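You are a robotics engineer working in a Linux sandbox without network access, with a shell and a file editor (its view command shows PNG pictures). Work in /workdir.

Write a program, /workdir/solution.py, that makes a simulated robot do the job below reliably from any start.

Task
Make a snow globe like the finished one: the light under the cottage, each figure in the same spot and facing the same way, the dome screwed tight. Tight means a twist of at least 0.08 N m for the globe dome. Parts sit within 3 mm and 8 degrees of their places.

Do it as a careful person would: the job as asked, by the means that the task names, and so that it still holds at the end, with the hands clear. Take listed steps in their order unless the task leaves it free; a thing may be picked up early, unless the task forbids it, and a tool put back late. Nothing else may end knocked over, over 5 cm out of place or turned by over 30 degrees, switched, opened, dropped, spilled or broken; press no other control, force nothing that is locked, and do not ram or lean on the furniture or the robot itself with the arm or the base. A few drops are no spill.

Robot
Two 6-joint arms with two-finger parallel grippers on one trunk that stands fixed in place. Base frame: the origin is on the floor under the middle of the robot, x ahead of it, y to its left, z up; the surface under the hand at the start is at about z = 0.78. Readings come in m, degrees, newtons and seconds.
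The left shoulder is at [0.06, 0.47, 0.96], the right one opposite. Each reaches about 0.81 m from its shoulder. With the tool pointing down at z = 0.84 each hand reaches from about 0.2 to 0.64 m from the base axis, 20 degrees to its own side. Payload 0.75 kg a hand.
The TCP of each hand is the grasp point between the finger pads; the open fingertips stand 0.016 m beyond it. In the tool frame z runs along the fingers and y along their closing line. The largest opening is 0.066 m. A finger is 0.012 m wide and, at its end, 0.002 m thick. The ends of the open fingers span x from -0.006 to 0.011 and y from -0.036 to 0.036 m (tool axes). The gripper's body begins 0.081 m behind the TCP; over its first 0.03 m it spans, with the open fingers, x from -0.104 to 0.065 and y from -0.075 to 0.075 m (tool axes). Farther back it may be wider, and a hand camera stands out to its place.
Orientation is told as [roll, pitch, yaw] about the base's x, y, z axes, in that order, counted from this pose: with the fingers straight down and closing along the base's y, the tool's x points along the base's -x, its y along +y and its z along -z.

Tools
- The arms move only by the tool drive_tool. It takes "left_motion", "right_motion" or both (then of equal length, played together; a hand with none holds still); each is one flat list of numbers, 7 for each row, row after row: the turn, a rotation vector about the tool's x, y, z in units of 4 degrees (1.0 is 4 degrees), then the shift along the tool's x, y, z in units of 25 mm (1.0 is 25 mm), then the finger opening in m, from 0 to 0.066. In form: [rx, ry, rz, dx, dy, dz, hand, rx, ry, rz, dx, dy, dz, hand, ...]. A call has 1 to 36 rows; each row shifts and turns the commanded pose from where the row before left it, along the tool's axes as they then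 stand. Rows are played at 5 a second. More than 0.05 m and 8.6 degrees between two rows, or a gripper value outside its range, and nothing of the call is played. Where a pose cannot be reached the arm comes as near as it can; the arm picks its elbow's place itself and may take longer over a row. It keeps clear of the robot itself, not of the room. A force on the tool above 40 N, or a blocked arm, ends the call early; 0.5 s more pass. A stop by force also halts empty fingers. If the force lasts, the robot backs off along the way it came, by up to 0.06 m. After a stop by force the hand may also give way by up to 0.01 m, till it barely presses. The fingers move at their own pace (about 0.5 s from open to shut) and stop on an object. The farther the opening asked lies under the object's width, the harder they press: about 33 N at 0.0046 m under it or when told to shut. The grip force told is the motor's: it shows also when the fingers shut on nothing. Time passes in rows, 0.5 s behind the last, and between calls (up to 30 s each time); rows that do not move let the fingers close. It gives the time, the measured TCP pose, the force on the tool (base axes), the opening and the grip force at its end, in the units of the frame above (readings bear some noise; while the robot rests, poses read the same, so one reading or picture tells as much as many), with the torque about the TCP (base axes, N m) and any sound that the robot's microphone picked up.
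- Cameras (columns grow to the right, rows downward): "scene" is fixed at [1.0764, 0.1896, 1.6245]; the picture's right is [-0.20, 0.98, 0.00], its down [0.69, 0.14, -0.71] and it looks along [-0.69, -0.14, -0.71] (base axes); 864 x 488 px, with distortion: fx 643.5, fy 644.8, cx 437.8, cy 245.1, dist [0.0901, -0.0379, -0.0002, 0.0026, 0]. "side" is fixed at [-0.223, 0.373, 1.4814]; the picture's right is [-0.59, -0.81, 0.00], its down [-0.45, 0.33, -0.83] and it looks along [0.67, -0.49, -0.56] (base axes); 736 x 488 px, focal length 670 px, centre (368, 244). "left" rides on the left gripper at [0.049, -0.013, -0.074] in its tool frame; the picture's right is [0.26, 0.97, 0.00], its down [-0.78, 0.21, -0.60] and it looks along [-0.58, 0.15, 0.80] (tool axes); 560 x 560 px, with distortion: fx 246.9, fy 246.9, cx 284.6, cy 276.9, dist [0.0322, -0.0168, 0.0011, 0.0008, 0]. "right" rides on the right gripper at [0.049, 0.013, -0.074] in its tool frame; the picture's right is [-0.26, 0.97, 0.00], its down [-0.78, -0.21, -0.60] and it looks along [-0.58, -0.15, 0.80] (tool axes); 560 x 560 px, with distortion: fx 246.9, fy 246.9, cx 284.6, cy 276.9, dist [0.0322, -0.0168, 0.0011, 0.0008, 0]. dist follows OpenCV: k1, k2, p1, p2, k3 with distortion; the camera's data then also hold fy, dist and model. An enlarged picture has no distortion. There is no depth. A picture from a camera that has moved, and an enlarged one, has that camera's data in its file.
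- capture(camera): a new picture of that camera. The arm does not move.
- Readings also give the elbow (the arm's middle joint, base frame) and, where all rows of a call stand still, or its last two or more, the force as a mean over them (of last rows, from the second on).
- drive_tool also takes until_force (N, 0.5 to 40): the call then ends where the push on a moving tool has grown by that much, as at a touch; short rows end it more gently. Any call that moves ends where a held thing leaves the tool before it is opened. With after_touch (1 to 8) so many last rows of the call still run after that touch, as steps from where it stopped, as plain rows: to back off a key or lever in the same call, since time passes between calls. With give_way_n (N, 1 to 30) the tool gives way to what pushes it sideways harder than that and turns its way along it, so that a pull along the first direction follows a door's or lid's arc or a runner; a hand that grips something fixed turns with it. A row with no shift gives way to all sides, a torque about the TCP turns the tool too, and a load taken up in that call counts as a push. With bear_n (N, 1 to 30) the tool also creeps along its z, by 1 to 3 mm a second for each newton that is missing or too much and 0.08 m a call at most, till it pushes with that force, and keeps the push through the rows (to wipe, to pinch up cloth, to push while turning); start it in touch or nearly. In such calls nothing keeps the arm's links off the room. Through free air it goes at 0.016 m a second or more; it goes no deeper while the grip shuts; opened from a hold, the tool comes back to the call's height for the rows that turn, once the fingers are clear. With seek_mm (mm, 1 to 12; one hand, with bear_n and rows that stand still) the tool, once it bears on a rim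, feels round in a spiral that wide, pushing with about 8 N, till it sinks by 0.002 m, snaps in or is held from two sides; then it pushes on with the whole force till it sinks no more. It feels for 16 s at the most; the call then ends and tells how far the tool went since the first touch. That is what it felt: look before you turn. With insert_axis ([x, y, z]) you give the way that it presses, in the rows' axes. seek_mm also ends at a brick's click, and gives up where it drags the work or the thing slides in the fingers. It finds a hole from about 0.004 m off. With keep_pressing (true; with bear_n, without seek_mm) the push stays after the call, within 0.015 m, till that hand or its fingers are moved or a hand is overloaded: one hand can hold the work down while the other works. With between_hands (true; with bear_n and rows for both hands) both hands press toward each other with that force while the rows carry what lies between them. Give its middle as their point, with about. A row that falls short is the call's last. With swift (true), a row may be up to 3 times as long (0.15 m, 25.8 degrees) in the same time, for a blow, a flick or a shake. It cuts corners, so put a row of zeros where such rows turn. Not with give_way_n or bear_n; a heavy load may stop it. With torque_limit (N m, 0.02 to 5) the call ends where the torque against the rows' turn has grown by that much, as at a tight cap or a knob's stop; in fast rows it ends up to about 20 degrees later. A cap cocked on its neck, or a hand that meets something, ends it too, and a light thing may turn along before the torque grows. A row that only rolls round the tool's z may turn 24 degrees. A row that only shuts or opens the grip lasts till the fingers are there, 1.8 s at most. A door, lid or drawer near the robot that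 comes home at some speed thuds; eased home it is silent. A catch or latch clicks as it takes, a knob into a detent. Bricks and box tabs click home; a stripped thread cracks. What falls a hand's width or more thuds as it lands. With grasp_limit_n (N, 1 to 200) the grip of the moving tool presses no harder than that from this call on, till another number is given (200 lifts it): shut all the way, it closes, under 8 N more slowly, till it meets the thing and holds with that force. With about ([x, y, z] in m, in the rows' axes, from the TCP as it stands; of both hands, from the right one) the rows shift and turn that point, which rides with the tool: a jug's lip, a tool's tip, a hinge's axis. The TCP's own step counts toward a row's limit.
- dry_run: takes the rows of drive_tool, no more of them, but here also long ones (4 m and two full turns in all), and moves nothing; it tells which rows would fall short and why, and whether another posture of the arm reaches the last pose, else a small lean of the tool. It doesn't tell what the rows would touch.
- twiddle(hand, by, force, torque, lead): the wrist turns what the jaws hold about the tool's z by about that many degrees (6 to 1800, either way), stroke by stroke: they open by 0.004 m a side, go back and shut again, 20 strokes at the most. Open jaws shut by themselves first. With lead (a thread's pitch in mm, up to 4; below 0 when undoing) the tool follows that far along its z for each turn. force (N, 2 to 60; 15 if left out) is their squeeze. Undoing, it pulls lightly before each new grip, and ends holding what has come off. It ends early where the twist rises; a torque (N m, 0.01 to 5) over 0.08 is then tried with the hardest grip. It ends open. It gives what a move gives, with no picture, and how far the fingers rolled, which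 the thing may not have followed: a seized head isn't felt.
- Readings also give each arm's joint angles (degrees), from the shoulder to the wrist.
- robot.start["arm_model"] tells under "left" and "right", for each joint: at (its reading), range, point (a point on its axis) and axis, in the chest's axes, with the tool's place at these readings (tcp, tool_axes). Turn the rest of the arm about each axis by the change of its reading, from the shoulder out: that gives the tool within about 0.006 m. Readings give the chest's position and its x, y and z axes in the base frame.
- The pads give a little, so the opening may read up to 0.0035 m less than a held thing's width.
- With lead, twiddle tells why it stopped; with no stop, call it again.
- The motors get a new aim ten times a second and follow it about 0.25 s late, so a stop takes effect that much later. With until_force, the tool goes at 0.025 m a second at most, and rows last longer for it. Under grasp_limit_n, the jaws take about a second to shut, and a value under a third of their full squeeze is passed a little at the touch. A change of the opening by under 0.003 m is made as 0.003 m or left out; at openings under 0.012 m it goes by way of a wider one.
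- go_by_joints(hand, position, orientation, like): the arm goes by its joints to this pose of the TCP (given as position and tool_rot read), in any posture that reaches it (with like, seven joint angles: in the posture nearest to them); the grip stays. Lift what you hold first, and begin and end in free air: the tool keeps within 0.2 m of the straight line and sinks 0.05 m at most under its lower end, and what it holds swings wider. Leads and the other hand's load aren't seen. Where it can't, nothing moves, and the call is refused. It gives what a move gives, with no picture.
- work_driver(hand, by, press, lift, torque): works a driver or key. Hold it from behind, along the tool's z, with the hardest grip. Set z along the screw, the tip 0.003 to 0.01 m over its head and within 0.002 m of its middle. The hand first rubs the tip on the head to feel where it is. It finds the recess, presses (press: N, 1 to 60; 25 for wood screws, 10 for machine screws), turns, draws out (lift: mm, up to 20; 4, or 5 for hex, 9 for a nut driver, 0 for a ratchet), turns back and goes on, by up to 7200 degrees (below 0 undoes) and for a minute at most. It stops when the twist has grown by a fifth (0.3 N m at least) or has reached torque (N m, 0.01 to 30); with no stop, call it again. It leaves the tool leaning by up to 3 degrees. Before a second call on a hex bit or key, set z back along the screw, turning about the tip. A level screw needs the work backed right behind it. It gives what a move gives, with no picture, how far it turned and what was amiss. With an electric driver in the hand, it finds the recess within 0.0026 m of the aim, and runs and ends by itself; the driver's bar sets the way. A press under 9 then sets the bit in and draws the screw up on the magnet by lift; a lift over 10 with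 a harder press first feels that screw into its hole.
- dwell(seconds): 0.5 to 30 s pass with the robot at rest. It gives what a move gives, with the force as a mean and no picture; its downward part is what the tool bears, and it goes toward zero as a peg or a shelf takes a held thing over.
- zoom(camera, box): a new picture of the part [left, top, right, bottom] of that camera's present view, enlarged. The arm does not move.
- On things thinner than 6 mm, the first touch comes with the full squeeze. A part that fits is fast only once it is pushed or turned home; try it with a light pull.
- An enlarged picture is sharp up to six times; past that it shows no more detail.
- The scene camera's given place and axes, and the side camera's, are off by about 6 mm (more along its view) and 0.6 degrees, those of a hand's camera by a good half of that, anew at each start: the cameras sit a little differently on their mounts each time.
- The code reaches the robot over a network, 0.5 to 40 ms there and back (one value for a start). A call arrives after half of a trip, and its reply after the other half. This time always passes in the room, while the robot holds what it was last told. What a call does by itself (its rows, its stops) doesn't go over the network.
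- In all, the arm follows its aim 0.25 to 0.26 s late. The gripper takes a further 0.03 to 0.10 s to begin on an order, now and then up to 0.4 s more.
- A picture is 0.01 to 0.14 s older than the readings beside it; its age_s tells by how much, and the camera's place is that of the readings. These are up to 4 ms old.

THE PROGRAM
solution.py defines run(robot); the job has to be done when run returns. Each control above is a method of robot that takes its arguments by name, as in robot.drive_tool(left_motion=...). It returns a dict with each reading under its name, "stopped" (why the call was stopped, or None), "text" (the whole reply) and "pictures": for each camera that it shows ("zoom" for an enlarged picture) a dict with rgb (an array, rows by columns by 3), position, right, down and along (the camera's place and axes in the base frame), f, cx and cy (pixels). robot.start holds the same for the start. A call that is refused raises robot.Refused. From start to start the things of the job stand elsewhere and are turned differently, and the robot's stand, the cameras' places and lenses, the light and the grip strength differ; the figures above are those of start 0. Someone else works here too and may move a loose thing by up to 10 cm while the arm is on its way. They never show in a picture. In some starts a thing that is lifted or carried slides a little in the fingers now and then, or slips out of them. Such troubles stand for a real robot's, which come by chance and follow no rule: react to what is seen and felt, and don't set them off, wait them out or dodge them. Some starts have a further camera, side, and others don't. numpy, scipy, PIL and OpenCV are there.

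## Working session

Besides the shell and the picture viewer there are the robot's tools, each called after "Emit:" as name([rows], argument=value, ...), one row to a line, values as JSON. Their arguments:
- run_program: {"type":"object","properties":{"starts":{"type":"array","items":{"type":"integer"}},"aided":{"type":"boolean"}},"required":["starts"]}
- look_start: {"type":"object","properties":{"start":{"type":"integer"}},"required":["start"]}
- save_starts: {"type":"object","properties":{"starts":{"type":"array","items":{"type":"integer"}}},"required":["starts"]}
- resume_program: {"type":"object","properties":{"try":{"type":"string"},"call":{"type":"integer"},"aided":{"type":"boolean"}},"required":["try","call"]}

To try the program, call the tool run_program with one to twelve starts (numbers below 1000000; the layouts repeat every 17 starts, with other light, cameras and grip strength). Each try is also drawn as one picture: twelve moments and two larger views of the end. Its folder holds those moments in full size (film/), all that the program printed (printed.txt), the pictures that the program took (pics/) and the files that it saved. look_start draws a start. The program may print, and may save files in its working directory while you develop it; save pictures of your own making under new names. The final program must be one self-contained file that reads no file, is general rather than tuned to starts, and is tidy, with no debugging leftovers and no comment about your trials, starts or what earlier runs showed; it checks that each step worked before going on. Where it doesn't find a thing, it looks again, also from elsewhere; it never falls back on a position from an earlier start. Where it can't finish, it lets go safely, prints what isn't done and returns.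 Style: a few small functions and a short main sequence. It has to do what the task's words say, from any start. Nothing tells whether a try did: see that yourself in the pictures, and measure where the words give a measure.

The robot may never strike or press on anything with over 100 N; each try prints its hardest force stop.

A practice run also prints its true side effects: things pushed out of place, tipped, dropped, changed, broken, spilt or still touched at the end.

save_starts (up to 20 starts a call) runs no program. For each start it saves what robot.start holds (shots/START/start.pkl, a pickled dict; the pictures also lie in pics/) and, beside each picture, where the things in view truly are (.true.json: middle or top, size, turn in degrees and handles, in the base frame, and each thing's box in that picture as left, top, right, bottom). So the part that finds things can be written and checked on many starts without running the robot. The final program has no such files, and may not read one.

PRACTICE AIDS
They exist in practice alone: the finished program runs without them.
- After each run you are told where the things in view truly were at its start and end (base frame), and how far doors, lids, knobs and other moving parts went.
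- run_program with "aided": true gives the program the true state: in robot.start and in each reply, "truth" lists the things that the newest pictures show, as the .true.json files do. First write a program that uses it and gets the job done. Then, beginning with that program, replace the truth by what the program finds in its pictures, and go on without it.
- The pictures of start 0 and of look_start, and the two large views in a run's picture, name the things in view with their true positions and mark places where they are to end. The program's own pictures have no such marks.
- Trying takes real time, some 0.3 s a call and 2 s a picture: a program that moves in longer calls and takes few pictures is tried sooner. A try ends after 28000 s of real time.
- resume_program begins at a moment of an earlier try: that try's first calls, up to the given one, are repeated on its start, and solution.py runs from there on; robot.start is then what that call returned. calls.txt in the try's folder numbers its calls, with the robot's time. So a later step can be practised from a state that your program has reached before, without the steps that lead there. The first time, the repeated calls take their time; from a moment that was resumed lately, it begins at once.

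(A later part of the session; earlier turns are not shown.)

```bash
cd /workdir; cat src/c_kin.py src/d_arm.py src/e_plan.py
```

```text
# ---------------------------------------------------------------- arm kinematics

UPPER, FOREARM, HAND, WIDEST = 0.3059, 0.3, 0.2, 0.066
LIMITS = np.array([[-170, -170, 26, -130, 12, -168], [170, -11, 150, 130, 122, 168]])      # well inside the joints' ranges
SPAN = 0.5945                      # the wrist's distance from the shoulder with the elbow a little past its limit
DOWN = np.diag([-1.0, 1, -1, 1])
ALONG_HAND = pose(R=[[0, 0, 1], [0, 1, 0], [-1, 0, 0]])


def forward(shoulder, q):
    """The tool's pose for the angles (degrees) of waist, upper arm, elbow, forearm roll, wrist and hand roll."""
    return (pose(shoulder) @ turn(Z, q[0]) @ turn(Y, q[1]) @ pose(X * UPPER) @ turn(Y, q[2]) @ pose(X * FOREARM)
            @ turn(X, q[3]) @ turn(Y, q[4]) @ turn(X, q[5]) @ pose(X * HAND) @ ALONG_HAND)


def inverse(shoulder, T):
    """The joint angles for one or many tool poses, and the wrist's distance from the shoulder."""
    wrist = T[..., :3, 3] - HAND * T[..., :3, 2] - shoulder
    span = norm(wrist, axis=-1)
    waist = np.arctan2(wrist[..., 1], wrist[..., 0])
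    elbow = np.arccos(((span ** 2 - UPPER ** 2 - FOREARM ** 2) / (2 * UPPER * FOREARM)).clip(-1, 1))
    upper = -np.arcsin(wrist[..., 2] / span) - np.arctan2(FOREARM * np.sin(elbow), UPPER + FOREARM * np.cos(elbow))
    fore = Rotation.from_euler("ZY", np.stack([waist, upper + elbow], -1)).as_matrix()
    W = np.swapaxes(fore, -1, -2) @ T[..., :3, :3] @ ALONG_HAND[:3, :3].T
    q = [waist, upper, elbow, np.arctan2(W[..., 1, 0], -W[..., 2, 0]), np.arccos(W[..., 0, 0].clip(-1, 1)),
         np.arctan2(W[..., 0, 1], W[..., 0, 2])]
    return np.degrees(np.stack(q, -1)), span


def tool_pose(position, yaw, lean=0.0):
    """Fingers down, turned by yaw and leaning forward (away from the camera's side) by lean."""
    return pose(position) @ turn(Z, yaw) @ turn(Y, -lean) @ DOWN


# ---------------------------------------------------------------- one arm

class Trouble(Exception):
    """A step did not work out."""


LAG = np.array([[-0.12, -1.6, -0.7, -0.25, -0.4, -0.2],     # command minus reading of a joint that turns down
                [0.12, 0.6, 0.45, 0.2, 0.25, 0.2]])          # and of one that turns up, in degrees
DOUBT = np.diag([1.0, 0.7, 0.7, 2.5, 2.0, 1.5]) ** 2        # how far the joints' readings may be off
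GIVE = np.array([1, 1, 1, 3, 3, 3])                         # how soft the joints are, one against another


class Arm:
    """Steers one arm by its joints, making up for their friction and for the errors of their readings."""

    def __init__(self, robot, side):
        self.robot, self.side = robot, side
        chest = pose(robot.start["chest position"], np.transpose(robot.start["chest axes"]))
        self.base = place(chest, np.array(robot.start["arm_model"][side]["point"][1]))
        self.shoulder = self.base.copy()                        # where it is in the scene camera's reckoning
        self.offsets, self.doubt = np.zeros(6), DOUBT.copy()    # true minus read joint angles, and their covariance
        self.camera_shift = np.zeros(3)                         # true minus given place, in tool axes
        self.way = np.zeros(6, int)
        self.trim = np.zeros(3)                                 # how far beyond a pose it has to aim
        self.opening = WIDEST
        self.load, self.held = None, None                       # the part in the fingers and its pose in the tool's frame
        self.ready = False
        self.note(robot.start)
        self.aim = self.read.copy()
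        self.lens = View(robot.start["pictures"][side])
        self.mount = inv(self.tool) @ self.lens.frame

    def note(self, reply):
        R = Rotation.from_euler("xyz", reply[self.side + "_tool_rot"], degrees=True).as_matrix()
        self.read = inverse(self.base, pose(reply[self.side + "_position"], R) @ DOWN)[0]
        self.gap = reply[self.side + "_grip_width"]
        self.reply = reply

    @property
    def joints(self):
        return self.read + self.offsets

    @property
    def tool(self):
        return forward(self.shoulder, self.joints)

    def solve(self, T):
        """The joint angles for a pose, which is drawn in toward the shoulder if it lies too far off."""
        wrist = T[:3, 3] - HAND * T[:3, 2] - self.shoulder
        share = np.sqrt(max(SPAN ** 2 - wrist[2] ** 2, 0.01)) / norm(wrist[:2])
        return inverse(self.shoulder, pose(wrist * [1, 1, 0] * min(share - 1, 0)) @ T)[0]

    def screens(self):
        """What the hand hides from its camera."""
        return [(fingers(self.gap), self.tool)] + ([(SHAPES[self.load], self.tool @ self.held)] if self.load else [])

    def play(self, aims, pace=1.0, **options):
        """Lead the command through these joint angles; a stop by the robot raises Trouble."""
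        rows = []
        for aim in aims:
            line = [forward(self.shoulder, q) for q in np.linspace(self.aim, aim, 9)]
            steps = np.array([step_to(a, b) for a, b in zip(line, line[1:])])
            count = 8 * max(norm(steps[:, :3], axis=1).max() / 0.04, norm(steps[:, 3:], axis=1).max() / 0.14) / pace
            line = [forward(self.shoulder, q) for q in np.linspace(self.aim, aim, int(count) + 2)]
            for step in (inv(a) @ b for a, b in zip(line, line[1:])):
                rows.append([*np.degrees(rotvec(step)) / 4, *step[:3, 3] / 0.025, self.opening])
            self.aim = np.array(aim)
        for k in range(0, len(rows), 36):
            motion = {self.side + "_motion": np.ravel(rows[k:k + 36]).tolist()}
            self.note(self.robot.drive_tool(**motion, **options))
            if self.reply["stopped"] or "out of reach" in self.reply["text"]:
                self.aim = self.read.copy()
                raise Trouble(f"the {self.side} arm was stopped: {self.reply['stopped'] or 'out of reach'}")

    def follow(self, path, pace=1.0):
        """Go from the first of these true joint angles through the rest, taking up each joint's friction before it turns."""
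        aims, here = [], path[0] - self.offsets
        for there in np.clip(path[1:], LIMITS[0] - 4, LIMITS[1] + 4) - self.offsets:
            self.way = np.where(abs(there - here) > 0.03, there > here, self.way).astype(int)
            lag = LAG[self.way, range(6)]
            if abs(here + lag - (aims or [self.aim])[-1]).max() > 0.2:
                aims.append(here + lag)
            aims.append(there + lag)
            here = there
        self.play(aims + aims[-1:], pace)

    def glide(self, *stops, pace=0.4):
        """Go through these poses in straight lines."""
        start = pose(self.trim) @ self.tool
        path = [self.solve(start)]
        for T in stops:
            T = pose(self.trim) @ T
            step = step_to(start, T)
            shares = np.linspace(0, 1, int(norm(step[:3]) / 0.02) + 2)[1:]
            path += [self.solve(nudged(start, s * step)) for s in shares]
            start = T
        self.follow(path, pace)

    def alight(self, T, within, tries=5, hop=6 * MM):
        """Come down to a pose in free air, again and again until the tool rests near enough to it."""
        for _ in range(tries):
            self.glide(raised(T, hop), T, pace=0.15)
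            miss = (T - self.tool)[:3, 3]
            self.trim = (self.trim + 0.6 * miss).clip(-7 * MM, np.array([7, 7, 14]) * MM)
            if norm(miss * [1, 1, 0.45]) < within:
                return

    def press(self, depth):
        """Push straight down on what the tool rests on, as if to go this much deeper. Gives the joint angles aimed at."""
        here = self.solve(pose(self.trim) @ self.tool)
        lever = np.array([(self.tool - forward(self.shoulder, self.joints + e))[2, 3] for e in 0.1 * np.eye(6)]) / 0.1
        there = here + depth * GIVE * lever / (GIVE @ lever ** 2)
        self.follow([here, there], pace=0.2)
        return there

    def grip(self, opening, **options):
        self.opening = float(np.clip(opening, 0, WIDEST))
        self.play([self.aim] * 3, **options)

    def relax(self):
        """Stop pushing in any direction."""
        self.play([self.read + LAG.mean(0)])

    def look(self, points, margin):
        """A picture from the hand's camera, enlarged round the points."""
        camera = self.tool @ pose(self.camera_shift)
        self.lens.frame = camera @ self.mount
        view = View(enlarged(self.robot, self.side, self.lens, points, margin))
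        view.frame = camera @ inv(forward(self.base, self.read)) @ view.frame
        return view

    def find_fingers(self):
        """Learn where the camera truly sits from how it sees the fingers."""
        shots, fits = [], []
        for opening in (0.042, 0.054, WIDEST):
            self.grip(opening)
            view = self.look(self.tool[None, :3, 3], 0.055)
            view.frame = inv(self.tool) @ view.frame
            shots.append((view, fingers(self.gap, 1)))
        spread, (right, down, along) = (4, 4, 4, 0.3, 0.3, 0.3), view.frame[:3, :3].T
        for shot, distance in itertools.product(shots, np.arange(-10, 11, 2.5) * MM):
            T = match(*shot, [pose(distance * along)], grid(12 * MM, MM, right, down), MM)[1]
            fits.append(refine(*shot, T, spread, 2 * MM))
        best = max(fits, key=lambda fit: fit[1])[0]
        self.camera_shift -= np.median([refine(*shot, best, spread, MM)[0][:3, 3] for shot in shots], 0)

    def calibrate(self, T):
        """Learn the joints' offsets from a thing, seen at pose T, that truly stands level on the table."""
        own = inv(self.tool) @ T
        miss = lambda q: (forward(self.shoulder, q) @ own)[[0, 1, 2], [2, 2, 3]] - [0, 0, TABLE]
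        H = np.array([miss(self.joints + 0.1 * e) - miss(self.joints) for e in np.eye(6)]).T / 0.1
        self.doubt += 0.1 ** 2 * np.eye(6)
        gain = self.doubt @ H.T @ inv(H @ self.doubt @ H.T + np.diag([0.005, 0.005, 0.5 * MM]) ** 2)
        self.offsets -= gain @ miss(self.joints)
        self.doubt -= gain @ H @ self.doubt
        return self.tool @ own


# ---------------------------------------------------------------- planning

RISE, PLAY = 85 * MM, 12 * MM      # how high the hand hovers over its work, and how much wider than a part it opens
RELAY = 6.0                        # what setting a part down on the way costs
ROUND = ("light", "tall fir", "small fir", "lantern", "dome")
GLASS = Shape(*[("glass", lathe((r, 0), (r, z), sides=18)) for r, z in ((61, 92), (52, 108), (38, 122))], spacing=99)
BODY = np.array([[x, y, -98, 19] for x in np.linspace(-88, 52, 6) for y in np.linspace(-58, 58, 5)]
                + [[0, 0, z, 42] for z in (-140, -170, -200)] + [[49, 0, -80, 20]]) * MM


class Room:
    """The things as a height map that tells how much free space there is beside any point."""

    def __init__(self, bodies):
        self.prisms = [place(T, np.array(corners) * MM) for shape, T in bodies for _, corners in shape.pieces]
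        height = np.full((900, 450), TABLE, np.float32)
        for corners in sorted(self.prisms, key=lambda c: c[:, 2].max()):
            cv2.fillConvexPoly(height, cv2.convexHull(self.cells(corners)), round(corners[:, 2].max(), 3))
        self.levels = np.unique(height)
        self.gaps = np.array([np.uint8(2 * cv2.distanceTransform(np.uint8(height < level), cv2.DIST_L2, 3).clip(0, 125))
                              for level in [*self.levels, 9]])

    @staticmethod
    def cells(points):
        return np.round((points[..., :2] + [0, 0.9]) / (2 * MM)).clip(0, [449, 899]).astype(np.int32)

    def clearance(self, centres, radii, headroom):
        """The least gap (mm) beside any ball of each set of balls."""
        cell = self.cells(centres)
        level = np.searchsorted(self.levels, centres[..., 2] - radii - headroom)
        return (self.gaps[level, cell[..., 1], cell[..., 0]] - radii / MM).min(-1)


def arm_balls(arm, tools, gap, load=np.zeros((0, 3))):
    """Balls that cover fingers, hand, forearm and load at each of the tool's poses."""
    balls = [*BODY, *np.c_[load, np.zeros(len(load))]]
    for z in (16, 13, 9, 4, -2, -9, -17, -25, -40, -55, -70):
        a, b, c, d = (np.interp(-z, -FINGER[:, 0], column) for column in FINGER[:, 1:].T)
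        r = (d - c) / 2
        balls += [np.array([x, side * (gap / MM / 2 + c + r), min(z, 16 - r), r]) * MM
                  for x in np.linspace(a + r, b - r, 3) for side in (-1, 1)]
    balls = np.array(balls)
    waist, upper = np.radians(inverse(arm.shoulder, tools)[0][:, :2].T)
    elbow = arm.shoulder + UPPER * np.c_[np.cos(waist) * np.cos(upper), np.sin(waist) * np.cos(upper), -np.sin(upper)]
    wrist = tools[:, :3, 3] - HAND * tools[:, :3, 2]
    forearm = np.linspace(elbow, wrist, 7, axis=1)
    hand = balls[:, :3] @ tools[:, :3, :3].transpose(0, 2, 1) + tools[:, None, :3, 3]
    return np.concatenate([hand, forearm], 1), np.r_[balls[:, 3], [35 * MM] * 7]


def strain(arm, room, tools, gap, heights=(0, 1, 0.5, 0.25, 0.1)):
    """How awkward each tool pose is, with the way straight up from it; infinite where it cannot be had."""
    cost = np.zeros(len(tools))
    for height in heights:
        k = np.flatnonzero(np.isfinite(cost))
        poses = raised(tools[k], height * RISE)
        q = inverse(arm.shoulder, poses)[0] if len(k) else np.zeros((0, 6))
        slack = np.minimum(q - LIMITS[0], LIMITS[1] - q).min(1)
        cost[k[slack <= 0]] = np.inf
        k, poses, slack = k[slack > 0], poses[slack > 0], slack[slack > 0]
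        if len(k) == 0:
            break
        free = room.clearance(*arm_balls(arm, poses, gap), 0.5 * MM)
        cost[k] = np.maximum(cost[k], np.where(free > 1.5, 8 / (slack + 2) + 12 / free.clip(1), np.inf))
    return cost


def effort(arm, room, parts, tools, gap):
    """What it costs to work on a part at each pair of poses: by the hand's lean, the arm's strain and the camera's view."""
    lean = np.degrees(np.arctan2(-tools[:, 2, 0], -tools[:, 2, 2]))
    cost = np.where((abs(tools[:, 2, 1]) < 0.25) & (abs(lean) < 72), ((lean - 10) / 28) ** 2 + ((lean - 10) / 36) ** 4, np.inf)
    k = np.isfinite(cost)
    sightline = np.linspace((parts[k] + tools[k])[:, :3, 3] / 2, (tools[k] @ arm.mount)[:, :3, 3], 12, axis=1)
    cost[k] += strain(arm, room, tools[k], gap) + (3 - room.clearance(sightline, 0, 0)).clip(0) * 2
    return cost


def travel(arm, room, goal):
    """Swing the arm to the pose `goal`, no higher than it takes to pass over everything."""
    load = place(arm.held, SHAPES[arm.load].corners[::3]) if arm.load else np.zeros((0, 3))
    ends = [arm.joints, arm.solve(goal)]
    for height in np.arange(min(arm.tool[2, 3], goal[2, 3]), 1.2, 0.015):
        over = [arm.solve(raised(T, max(height - T[2, 3], 0))) for T in (arm.tool, goal)]
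        over = [(q + (end - q + 180) // 360 * 360).clip(LIMITS[0] - 4, LIMITS[1] + 4) for q, end in zip(over, ends)]
        tools = np.array([forward(arm.shoulder, q) for q in np.linspace(*over, 40)])
        if room.clearance(*arm_balls(arm, tools, max(arm.gap, arm.opening), load), 10 * MM).min() > 15:
            break
    arm.follow([ends[0], *np.repeat(over, 2, axis=0), ends[1]], pace=0.6 if arm.load else 1.0)
    arm.aim += 0.4 * (arm.read + LAG[arm.way, range(6)] - arm.aim)      # the reckoning of the command drifts otherwise


GRIPS = {  # the closing line's direction, the width across it, the x and z at which the pads go (mm), and the least lean
    "light": [(0, 16, 0, 13, 0)], "cottage": [(90, 38, 0, 22, 0), (0, 31, 0, 22, 0), (90, 36, 0, 11, 0)],
    "tall fir": [(0, 25.8, 0, 20, 0)], "small fir": [(0, 21.8, 0, 20, 0)], "lantern": [(0, 14, 0, 17, 0)],
    "deer": [(0, 8, -1, 23, 0), (0, 8, -1, 30, 0), (90, 21, -1, 25, 60)], "dome": [(0, 26.2, 0, 129, 0)]}
Move = collections.namedtuple("Move", "arm grasp width start goal final")


def grasp_pose(x, z, yaw, lean, beyond=5, across=3):
    """The tool's pose in a part's frame, with the finger tips reaching `beyond` mm past the point (x, 0, z)."""
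    return tool_pose(np.array([x, 0, z]) * MM, yaw, lean) @ pose(np.array([-across, 0, beyond - 16]) * MM)


def grasps(name):
    """All the ways to hold a part: the tool's poses in its frame, the widths held, and how poor a hold each is."""
    flips = [0] if name in ROUND else [0, 180]
    rows = [(grasp_pose(x, z, yaw + flip, lean, beyond), width * MM, 2.0 * rank + 2.0 * (beyond < 5))
            for rank, (yaw, width, x, z, least) in enumerate(GRIPS[name])
            for flip, lean, beyond in itertools.product(flips, range(-180, 180, 10), (5, 1.5)) if abs(lean) >= least]
    return [np.array(column) for column in zip(*rows)]


def access(arm, room, name, rests):
    """For each resting pose and each grasp: the least cost, and the turn about a round part's axis that gives it."""
    holds, widths, _ = grasps(name)
    spins = np.array([turn(Z, a) for a in (range(0, 360, 15) if name in ROUND else [0])])
    parts = (np.array(rests)[:, None] @ spins).reshape(-1, 4, 4)
    cost = np.array([effort(arm, room, parts, parts @ hold, width + PLAY) for hold, width in zip(holds, widths)])
    cost = cost.reshape(len(holds), len(rests), len(spins))
    return cost.min(2).T, spins[cost.argmin(2).T]


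def relays(room, name):
    """Poses in which a part may be set down among the other things, to be taken again in another way."""
    (near, right, _), (far, left, _) = np.vstack(room.prisms).min(0), np.vstack(room.prisms).max(0)
    spots = [p for p in itertools.product(np.arange(near + 0.02, far - 0.03, 0.04), np.arange(right + 0.1, left + 0.1, 0.04))
             if room.clearance(np.array([[*p, TABLE]]), 0, -MM) > min(SHAPES[name].radius / MM, 60) + 15]
    ways = [(lying, yaw) for lying in [(0, 0), *KINDS[name].lying]
            for yaw in ([0] if name in ROUND and lying == (0, 0) else range(0, 360, 45))]
    return [resting(name, np.array(spot), TABLE, *way) for spot in spots for way in ways]


def easiest(arm, room, goals):
    """Of these poses for the held part, the one that the arm brings it to most easily, or None."""
    spins = [turn(Z, a) for a in (range(0, 360, 15) if arm.load in ROUND else [0])]
    goals = np.array([goal @ spin for goal in goals for spin in spins])
    cost = effort(arm, room, goals, goals @ inv(arm.held), arm.gap + PLAY)
    return goals[cost.argmin()] if np.isfinite(cost.min()) else None


def plan(arms, room, name, start, seat):
    """The first move of the easiest way that takes a part to its seat, by way of the table if need be."""
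    holds, widths, poorness = grasps(name)
    rests = [start, raised(seat, 5 * MM if name == "light" else 0)]
    for direct in (True, False):
        rests += [] if direct else relays(room, name)
        costs, spins = (np.array(a) for a in zip(*[access(arm, room, name, rests) for arm in arms]))
        to_go = np.where(np.arange(len(rests)) == 1, 0, np.inf)
        for _ in range(4):
            onward = costs + poorness + to_go[:, None]
            to_go[2:] = (costs + onward.min(1, keepdims=True)).min((0, 2))[2:] + RELAY
        total = costs[:, 0] + onward.min(1)
        if total.min() < RELAY + 2:
            break
    if not np.isfinite(total.min()):
        raise Trouble(f"neither hand has a way to bring the {name} to its place")
    a, g = np.unravel_index(total.argmin(), total.shape)
    n = onward[a, :, g].argmin()
    return Move(arms[a], holds[g], widths[g], start @ spins[a, 0, g], (seat if n == 1 else rests[n]) @ spins[a, n, g], n == 1)
```

```bash
cd /workdir; cat src/f_bench.py src/h_main.py
```

```text
# ---------------------------------------------------------------- what is where

PARKED = {"left": np.array([10.0, -105, 105, 0, 75, 0]), "right": np.array([-15.0, -105, 105, 0, 75, 0])}


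class Bench:
    """The two arms, and the shapes and poses of the things on the table."""

    def __init__(self, robot):
        self.robot = robot
        self.arms = [Arm(robot, side) for side in PARKED]
        self.shapes, self.things, self.done = dict(SHAPES), {}, []

    def seat(self, name):
        return self.things["plinth"] @ pose(np.array(SEATS[name]) * MM)

    def take_in(self, name):
        """Count a part as seated; one that goes under the dome belongs to the plinth's shape from now on."""
        self.done.append(name)
        if name != "dome":
            pieces = [(colour, np.add(corners, SEATS[name])) for colour, corners in SHAPES[name].pieces]
            self.shapes["plinth"] = Shape(*self.shapes["plinth"].pieces, *pieces, spacing=1.5)
            self.things.pop(name, None)

    def room(self, without=None):
        things = {name: T for name, T in self.things.items() if name != without}
        domed = {"dome": 0, "sample": 25 * MM}
        return Room([(self.shapes[name], T) for name, T in things.items()]
                    + [(GLASS, T @ pose(domed[name] * Z)) for name, T in things.items() if name in domed])

    def screens(self, name, T, eye):
        """The other things that may hide some of a thing at pose T from the eye."""
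        ray, near = place(T, self.shapes[name].middle) - eye, []
        for other, U in self.things.items():
            to_other = place(U, self.shapes[other].middle) - eye
            aside = to_other - ray * np.clip(to_other @ ray / (ray @ ray), 0, 1)
            if other != name and norm(aside) < self.shapes[name].radius + self.shapes[other].radius:
                near.append((self.shapes[other], U))
        return near

    def park(self):
        for arm in self.arms:
            if abs(arm.joints - PARKED[arm.side]).max() > 8:
                travel(arm, self.room(), forward(arm.shoulder, PARKED[arm.side]))


# ---------------------------------------------------------------- searching the table

AREA = np.dstack(np.broadcast_arrays(*np.ogrid[0.17:0.69:0.002, -0.66:0.42:0.002], TABLE))
BOARD_HOLES = np.array([(0, 35), (0, -35), (55, -35), (-55, 35)]) * MM


def patch(name):
    """The points of a thing that bear its telling colour."""
    shape, colour = SHAPES[name], KINDS[name].colour
    return shape.points[(shape.colours == colour) & (shape.points[:, 2] > 0.1 * (colour == "gold"))]


def blobs(view, name):
    """The points at which the thing's telling colour stands out, the strongest first."""
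    spots, sigma = AREA + Z * patch(name)[:, 2].mean(), 0.7 * patch(name).std(0).mean() / (2 * MM)
    tint = view.sample(view.tint(KINDS[name].colour), spots)
    near, wide = (cv2.GaussianBlur(tint, (0, 0), s) for s in (sigma, 3 * sigma))
    heat = near[..., 0] * norm(near - wide, axis=2).clip(max=1)
    peaks = (heat == cv2.dilate(heat, np.ones((9, 9)))) & (heat > 0.02)
    return spots[peaks][np.argsort(-heat[peaks])]


def ray_at(eye, point, z):
    return eye + (point - eye) * (z - eye[2]) / (point[..., 2:] - eye[2])


def settle(bench, name, T, eye):
    """Slide a thing along the line of sight onto what bears it."""
    corners = place(T, SHAPES[name].corners)
    foot = np.r_[corners[corners[:, 2] < corners[:, 2].min() + 2 * MM, :2].mean(0), corners[:, 2].min()]
    pegged = name not in RIMS and T[2, 2] > 0.9
    for base, rise, bears in (("plinth", 31.5 if name == "dome" else 36, lambda p: norm(p) < 48 * MM or "dome" in bench.done),
                              ("board", 6, lambda p: pegged and norm(BOARD_HOLES - p, axis=1).min() < 4.5 * MM),
                              ("board", 16, lambda p: (abs(p) < [0.083, 0.061]).all())):
        there = ray_at(eye, foot, TABLE + rise * MM)
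        if name in SEATS and base in bench.things and bears(place(inv(bench.things[base]), there)[:2]):
            return pose(there - foot) @ T
    return pose(ray_at(eye, foot, TABLE) - foot) @ T


def in_line(name, poses, eye, spot):
    """The poses, moved over the table until the thing's telling colour is in line with the spot."""
    marks = np.array(poses)[:, :3] @ np.r_[patch(name).mean(0), 1]
    return [pose(ray_at(eye, spot, mark[2]) - mark) @ T for T, mark in zip(poses, marks)]


def unexplained(bench, eye, spots):
    """Those of the spots whose colour does not come from a thing that is known already."""
    for name, T in bench.things.items():
        hides = lambda shape, U: shape.hides(place(inv(U), eye), place(inv(U), ray_at(eye, spots, spots[:, 2:] - 15 * MM)))
        hidden = hides(SHAPES[name], T) & (name != "board")
        if name == "sample":
            hidden |= hides(GLASS, raised(T, 25 * MM))
        if name == "plinth":
            hidden &= norm(ray_at(eye, spots, TABLE + 36 * MM) - T[:3, 3], axis=1) > 0.06
            for part in bench.done:
                hidden |= hides(SHAPES[part], bench.seat(part))
        spots = spots[~hidden]
    return spots


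def taken(bench, name, T):
    """Whether another thing is known to stand just where this one would."""
    return any(norm((T - U)[:2, 3]) < 0.4 * min(SHAPES[name].radius, SHAPES[other].radius) and abs(T - U)[2, 3] < 20 * MM
               for other, U in bench.things.items())


def examine(bench, name, view, poses, reach):
    """The share of a thing that is seen at its best fit near these poses, and that fit."""
    shape, grain = bench.shapes[name], KINDS[name].grain
    colours, T = match(view, shape, poses, grid(reach, 0.7 * grain), grain)
    T = settle(bench, name, T, view.eye)
    others = bench.screens(name, T, view.eye)
    T, share = refine(view, shape, T, (15, 15, 15, 0.5, 0.5, 6), 1.4 * grain, others)
    in_view = view.shows(shape.outline(T, view.eye, others)[0]).sum() / len(shape.outline(T, view.eye)[0])
    share = share * min(1.6 * in_view, 1) * min(colours / 0.35, 1) + 0.04 * (T[2, 2] > 0.9)
    T = settle(bench, name, T, view.eye)
    return 0 if taken(bench, name, T) else share, T


def find(bench, name, view, look):
    """Search a wide view for a thing, and make sure of it in an enlarged picture."""
    shape, (_, grain, yaws, lying), eye = bench.shapes[name], KINDS[name], view.eye
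    view.tints.clear()
    spots = unexplained(bench, eye, blobs(view, name))[:6 if name in ("plinth", "board") else 30]
    upright = [resting(name, np.zeros(2), TABLE, yaw=yaw) for yaw in yaws]
    fallen = [resting(name, np.zeros(2), TABLE, way, yaw) for way in lying for yaw in range(0, 360, 10)]
    reach = 1.2 * patch(name).std(0).max() + 8 * MM
    step, fits = max(1.4 * grain, reach / 10), [(0, None)]
    for poses in filter(None, (upright, fallen)):
        rough = [match(view, shape, in_line(name, poses[::2], eye, spot), grid(reach, step), step) for spot in spots]
        fits += [examine(bench, name, view, [spun(name, T, a) for a in (0, -5, 5, -10, 10)], 1.5 * step)
                 for _, T in sorted(rough, key=first)[-6:]]
        if max(fits, key=first)[0] > 0.55:
            break
    for share, T in sorted(fits, key=first)[:-4:-1]:
        if share > 0.2:
            close, spot = look(place(T, shape.corners), 20 * MM), place(T, patch(name).mean(0))
            groups = [[T]] + [in_line(name, poses[k:k + 6], eye, spot) for poses in (upright, fallen) for k in range(0, len(poses), 6)]
            share, T = max((examine(bench, name, close, group, 4 * grain) for group in groups), key=first)
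            if share > (0.28 if name in ("sample", "dome", "board") else 0.44 if T[2, 2] > 0.9 else 0.52):
                return faced(name, close, T)
    return None


def viewpoints(bench):
    """Wide views of the table, each with its way to enlarge: the scene camera's, then the hands' from several places."""
    scene = View(bench.robot.start["pictures"]["scene"])
    zoom = lambda points, margin: enlarged(bench.robot, "scene", scene, points, margin)
    tiles = [tile[::5, ::5].reshape(-1, 3) for strip in np.array_split(AREA, 2) for tile in np.array_split(strip, 3, 1)]
    pictures = [zoom(np.vstack(tiles), 1.0)] + [zoom(tile, 30 * MM) for tile in tiles]
    yield pasted(pictures, scene.size, 2.2), lambda points, margin: View(zoom(points, margin))
    for arm, ys in zip(bench.arms, [(0.2, 0.05), (-0.15, -0.35)]):
        for y in ys if not arm.load else ():
            spot = np.array([0.36, y, 1.03])
            travel(arm, bench.room(), tool_pose(spot, heading(spot - arm.shoulder), 30))
            yield arm.look(spot[None], 1.0), arm.look
        bench.park()


def survey(bench):
    """Bring the places of all things up to date. Once the dome is on, it stands for the whole globe."""
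    bench.park()
    view = View(bench.robot.capture(camera="scene")["pictures"]["scene"])
    loose = ["dome"] if "dome" in bench.done else [name for name in KINDS if name not in bench.done]
    wanted = [name for name in loose if name not in (arm.load for arm in bench.arms) and not still_there(bench, name, view)]
    before = {name: bench.things.pop(name) for name in wanted if name in bench.things}
    for view, look in viewpoints(bench) if wanted else ():
        for name in wanted:
            T = None if name in bench.things else find(bench, name, view, look)
            if T is not None:
                moved = name not in before or norm((T - before[name])[:3] @ np.r_[SHAPES[name].middle, 1]) > 4 * MM
                bench.things[name] = T if moved else before[name]
        if all(name in bench.things for name in wanted):
            break
    if "dome" in bench.done and "dome" in bench.things:
        bench.things.setdefault("plinth", pose(TABLE * Z))[:2, 3] = bench.things["dome"][:2, 3]


def still_there(bench, name, view):
    """Whether a thing is seen where it was last; a plinth is judged by the dome if that covers it."""
    if name not in bench.things:
        return False
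    if name == "plinth" and "dome" in bench.things and norm((bench.things["dome"] - bench.seat("dome"))[:3, 3]) < 20 * MM:
        name = "dome"
    T, grain = bench.things[name], 1.4 * KINDS[name].grain
    return match(view, bench.shapes[name], [T], grid(4 * MM, MM), grain, bench.screens(name, T, view.eye))[0] > 0.36


# ---------------------------------------------------------------- the job

STEPS = ["light", "cottage", "deer", "small fir", "lantern", "tall fir", "dome", "screwing"]


def bring(bench, name):
    """Pick a part up and take it to its place, or one step nearer to it."""
    move = plan(bench.arms, bench.room(name), name, bench.things[name], bench.seat(name))
    spin = inv(bench.seat(name)) @ move.goal
    try:
        if not move.arm.ready:
            prepare(bench, move.arm)
        pick(bench, name, move)
        if move.final:
            insert(bench, move.arm, bench.seat(name) @ spin)
        else:
            set_down(bench, move.arm, move.goal)
    except Trouble:
        move.arm.ready = False
        recover(bench, move.arm)
        raise


def unload(bench, arm, retry):
    """Get rid of a part that is still held after trouble: into its place if that is to be tried again, else onto the table."""
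    room = bench.room()
    seat = easiest(arm, room, [bench.seat(arm.load)]) if retry and "plinth" in bench.things else None
    spot = easiest(arm, room, relays(room, arm.load)) if seat is None else None
    try:
        if seat is not None:
            insert(bench, arm, seat)
        elif spot is not None:
            set_down(bench, arm, spot)
    except Trouble:
        recover(bench, arm)
        raise


def advance(bench, step, attempt):
    """Look how things stand, and do what comes next for this step."""
    survey(bench)
    holder = next((arm for arm in bench.arms if arm.load), None)
    name = "dome" if step == "screwing" else step
    if holder:
        unload(bench, holder, attempt % 3 > 0)
    elif name not in bench.things or "plinth" not in bench.things:
        raise Trouble(f"the {name} or the plinth is nowhere to be seen")
    elif step == "screwing":
        screw(bench)
    else:
        bring(bench, name)


def run(robot):
    bench = Bench(robot)
    for step in STEPS:
        for attempt in range(10):
            try:
                advance(bench, step, attempt)
            except Trouble as trouble:
                print("Trying again:", trouble)
            if step in bench.done:
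                break
        else:
            break
    try:
        for arm in bench.arms:
            if arm.load:
                unload(bench, arm, False)
        bench.park()
    except Trouble as trouble:
        print(trouble)
    missing = [step for step in STEPS if step not in bench.done]
    print("Not done: " + ", ".join(missing) if missing else "The snow globe is finished.")
```

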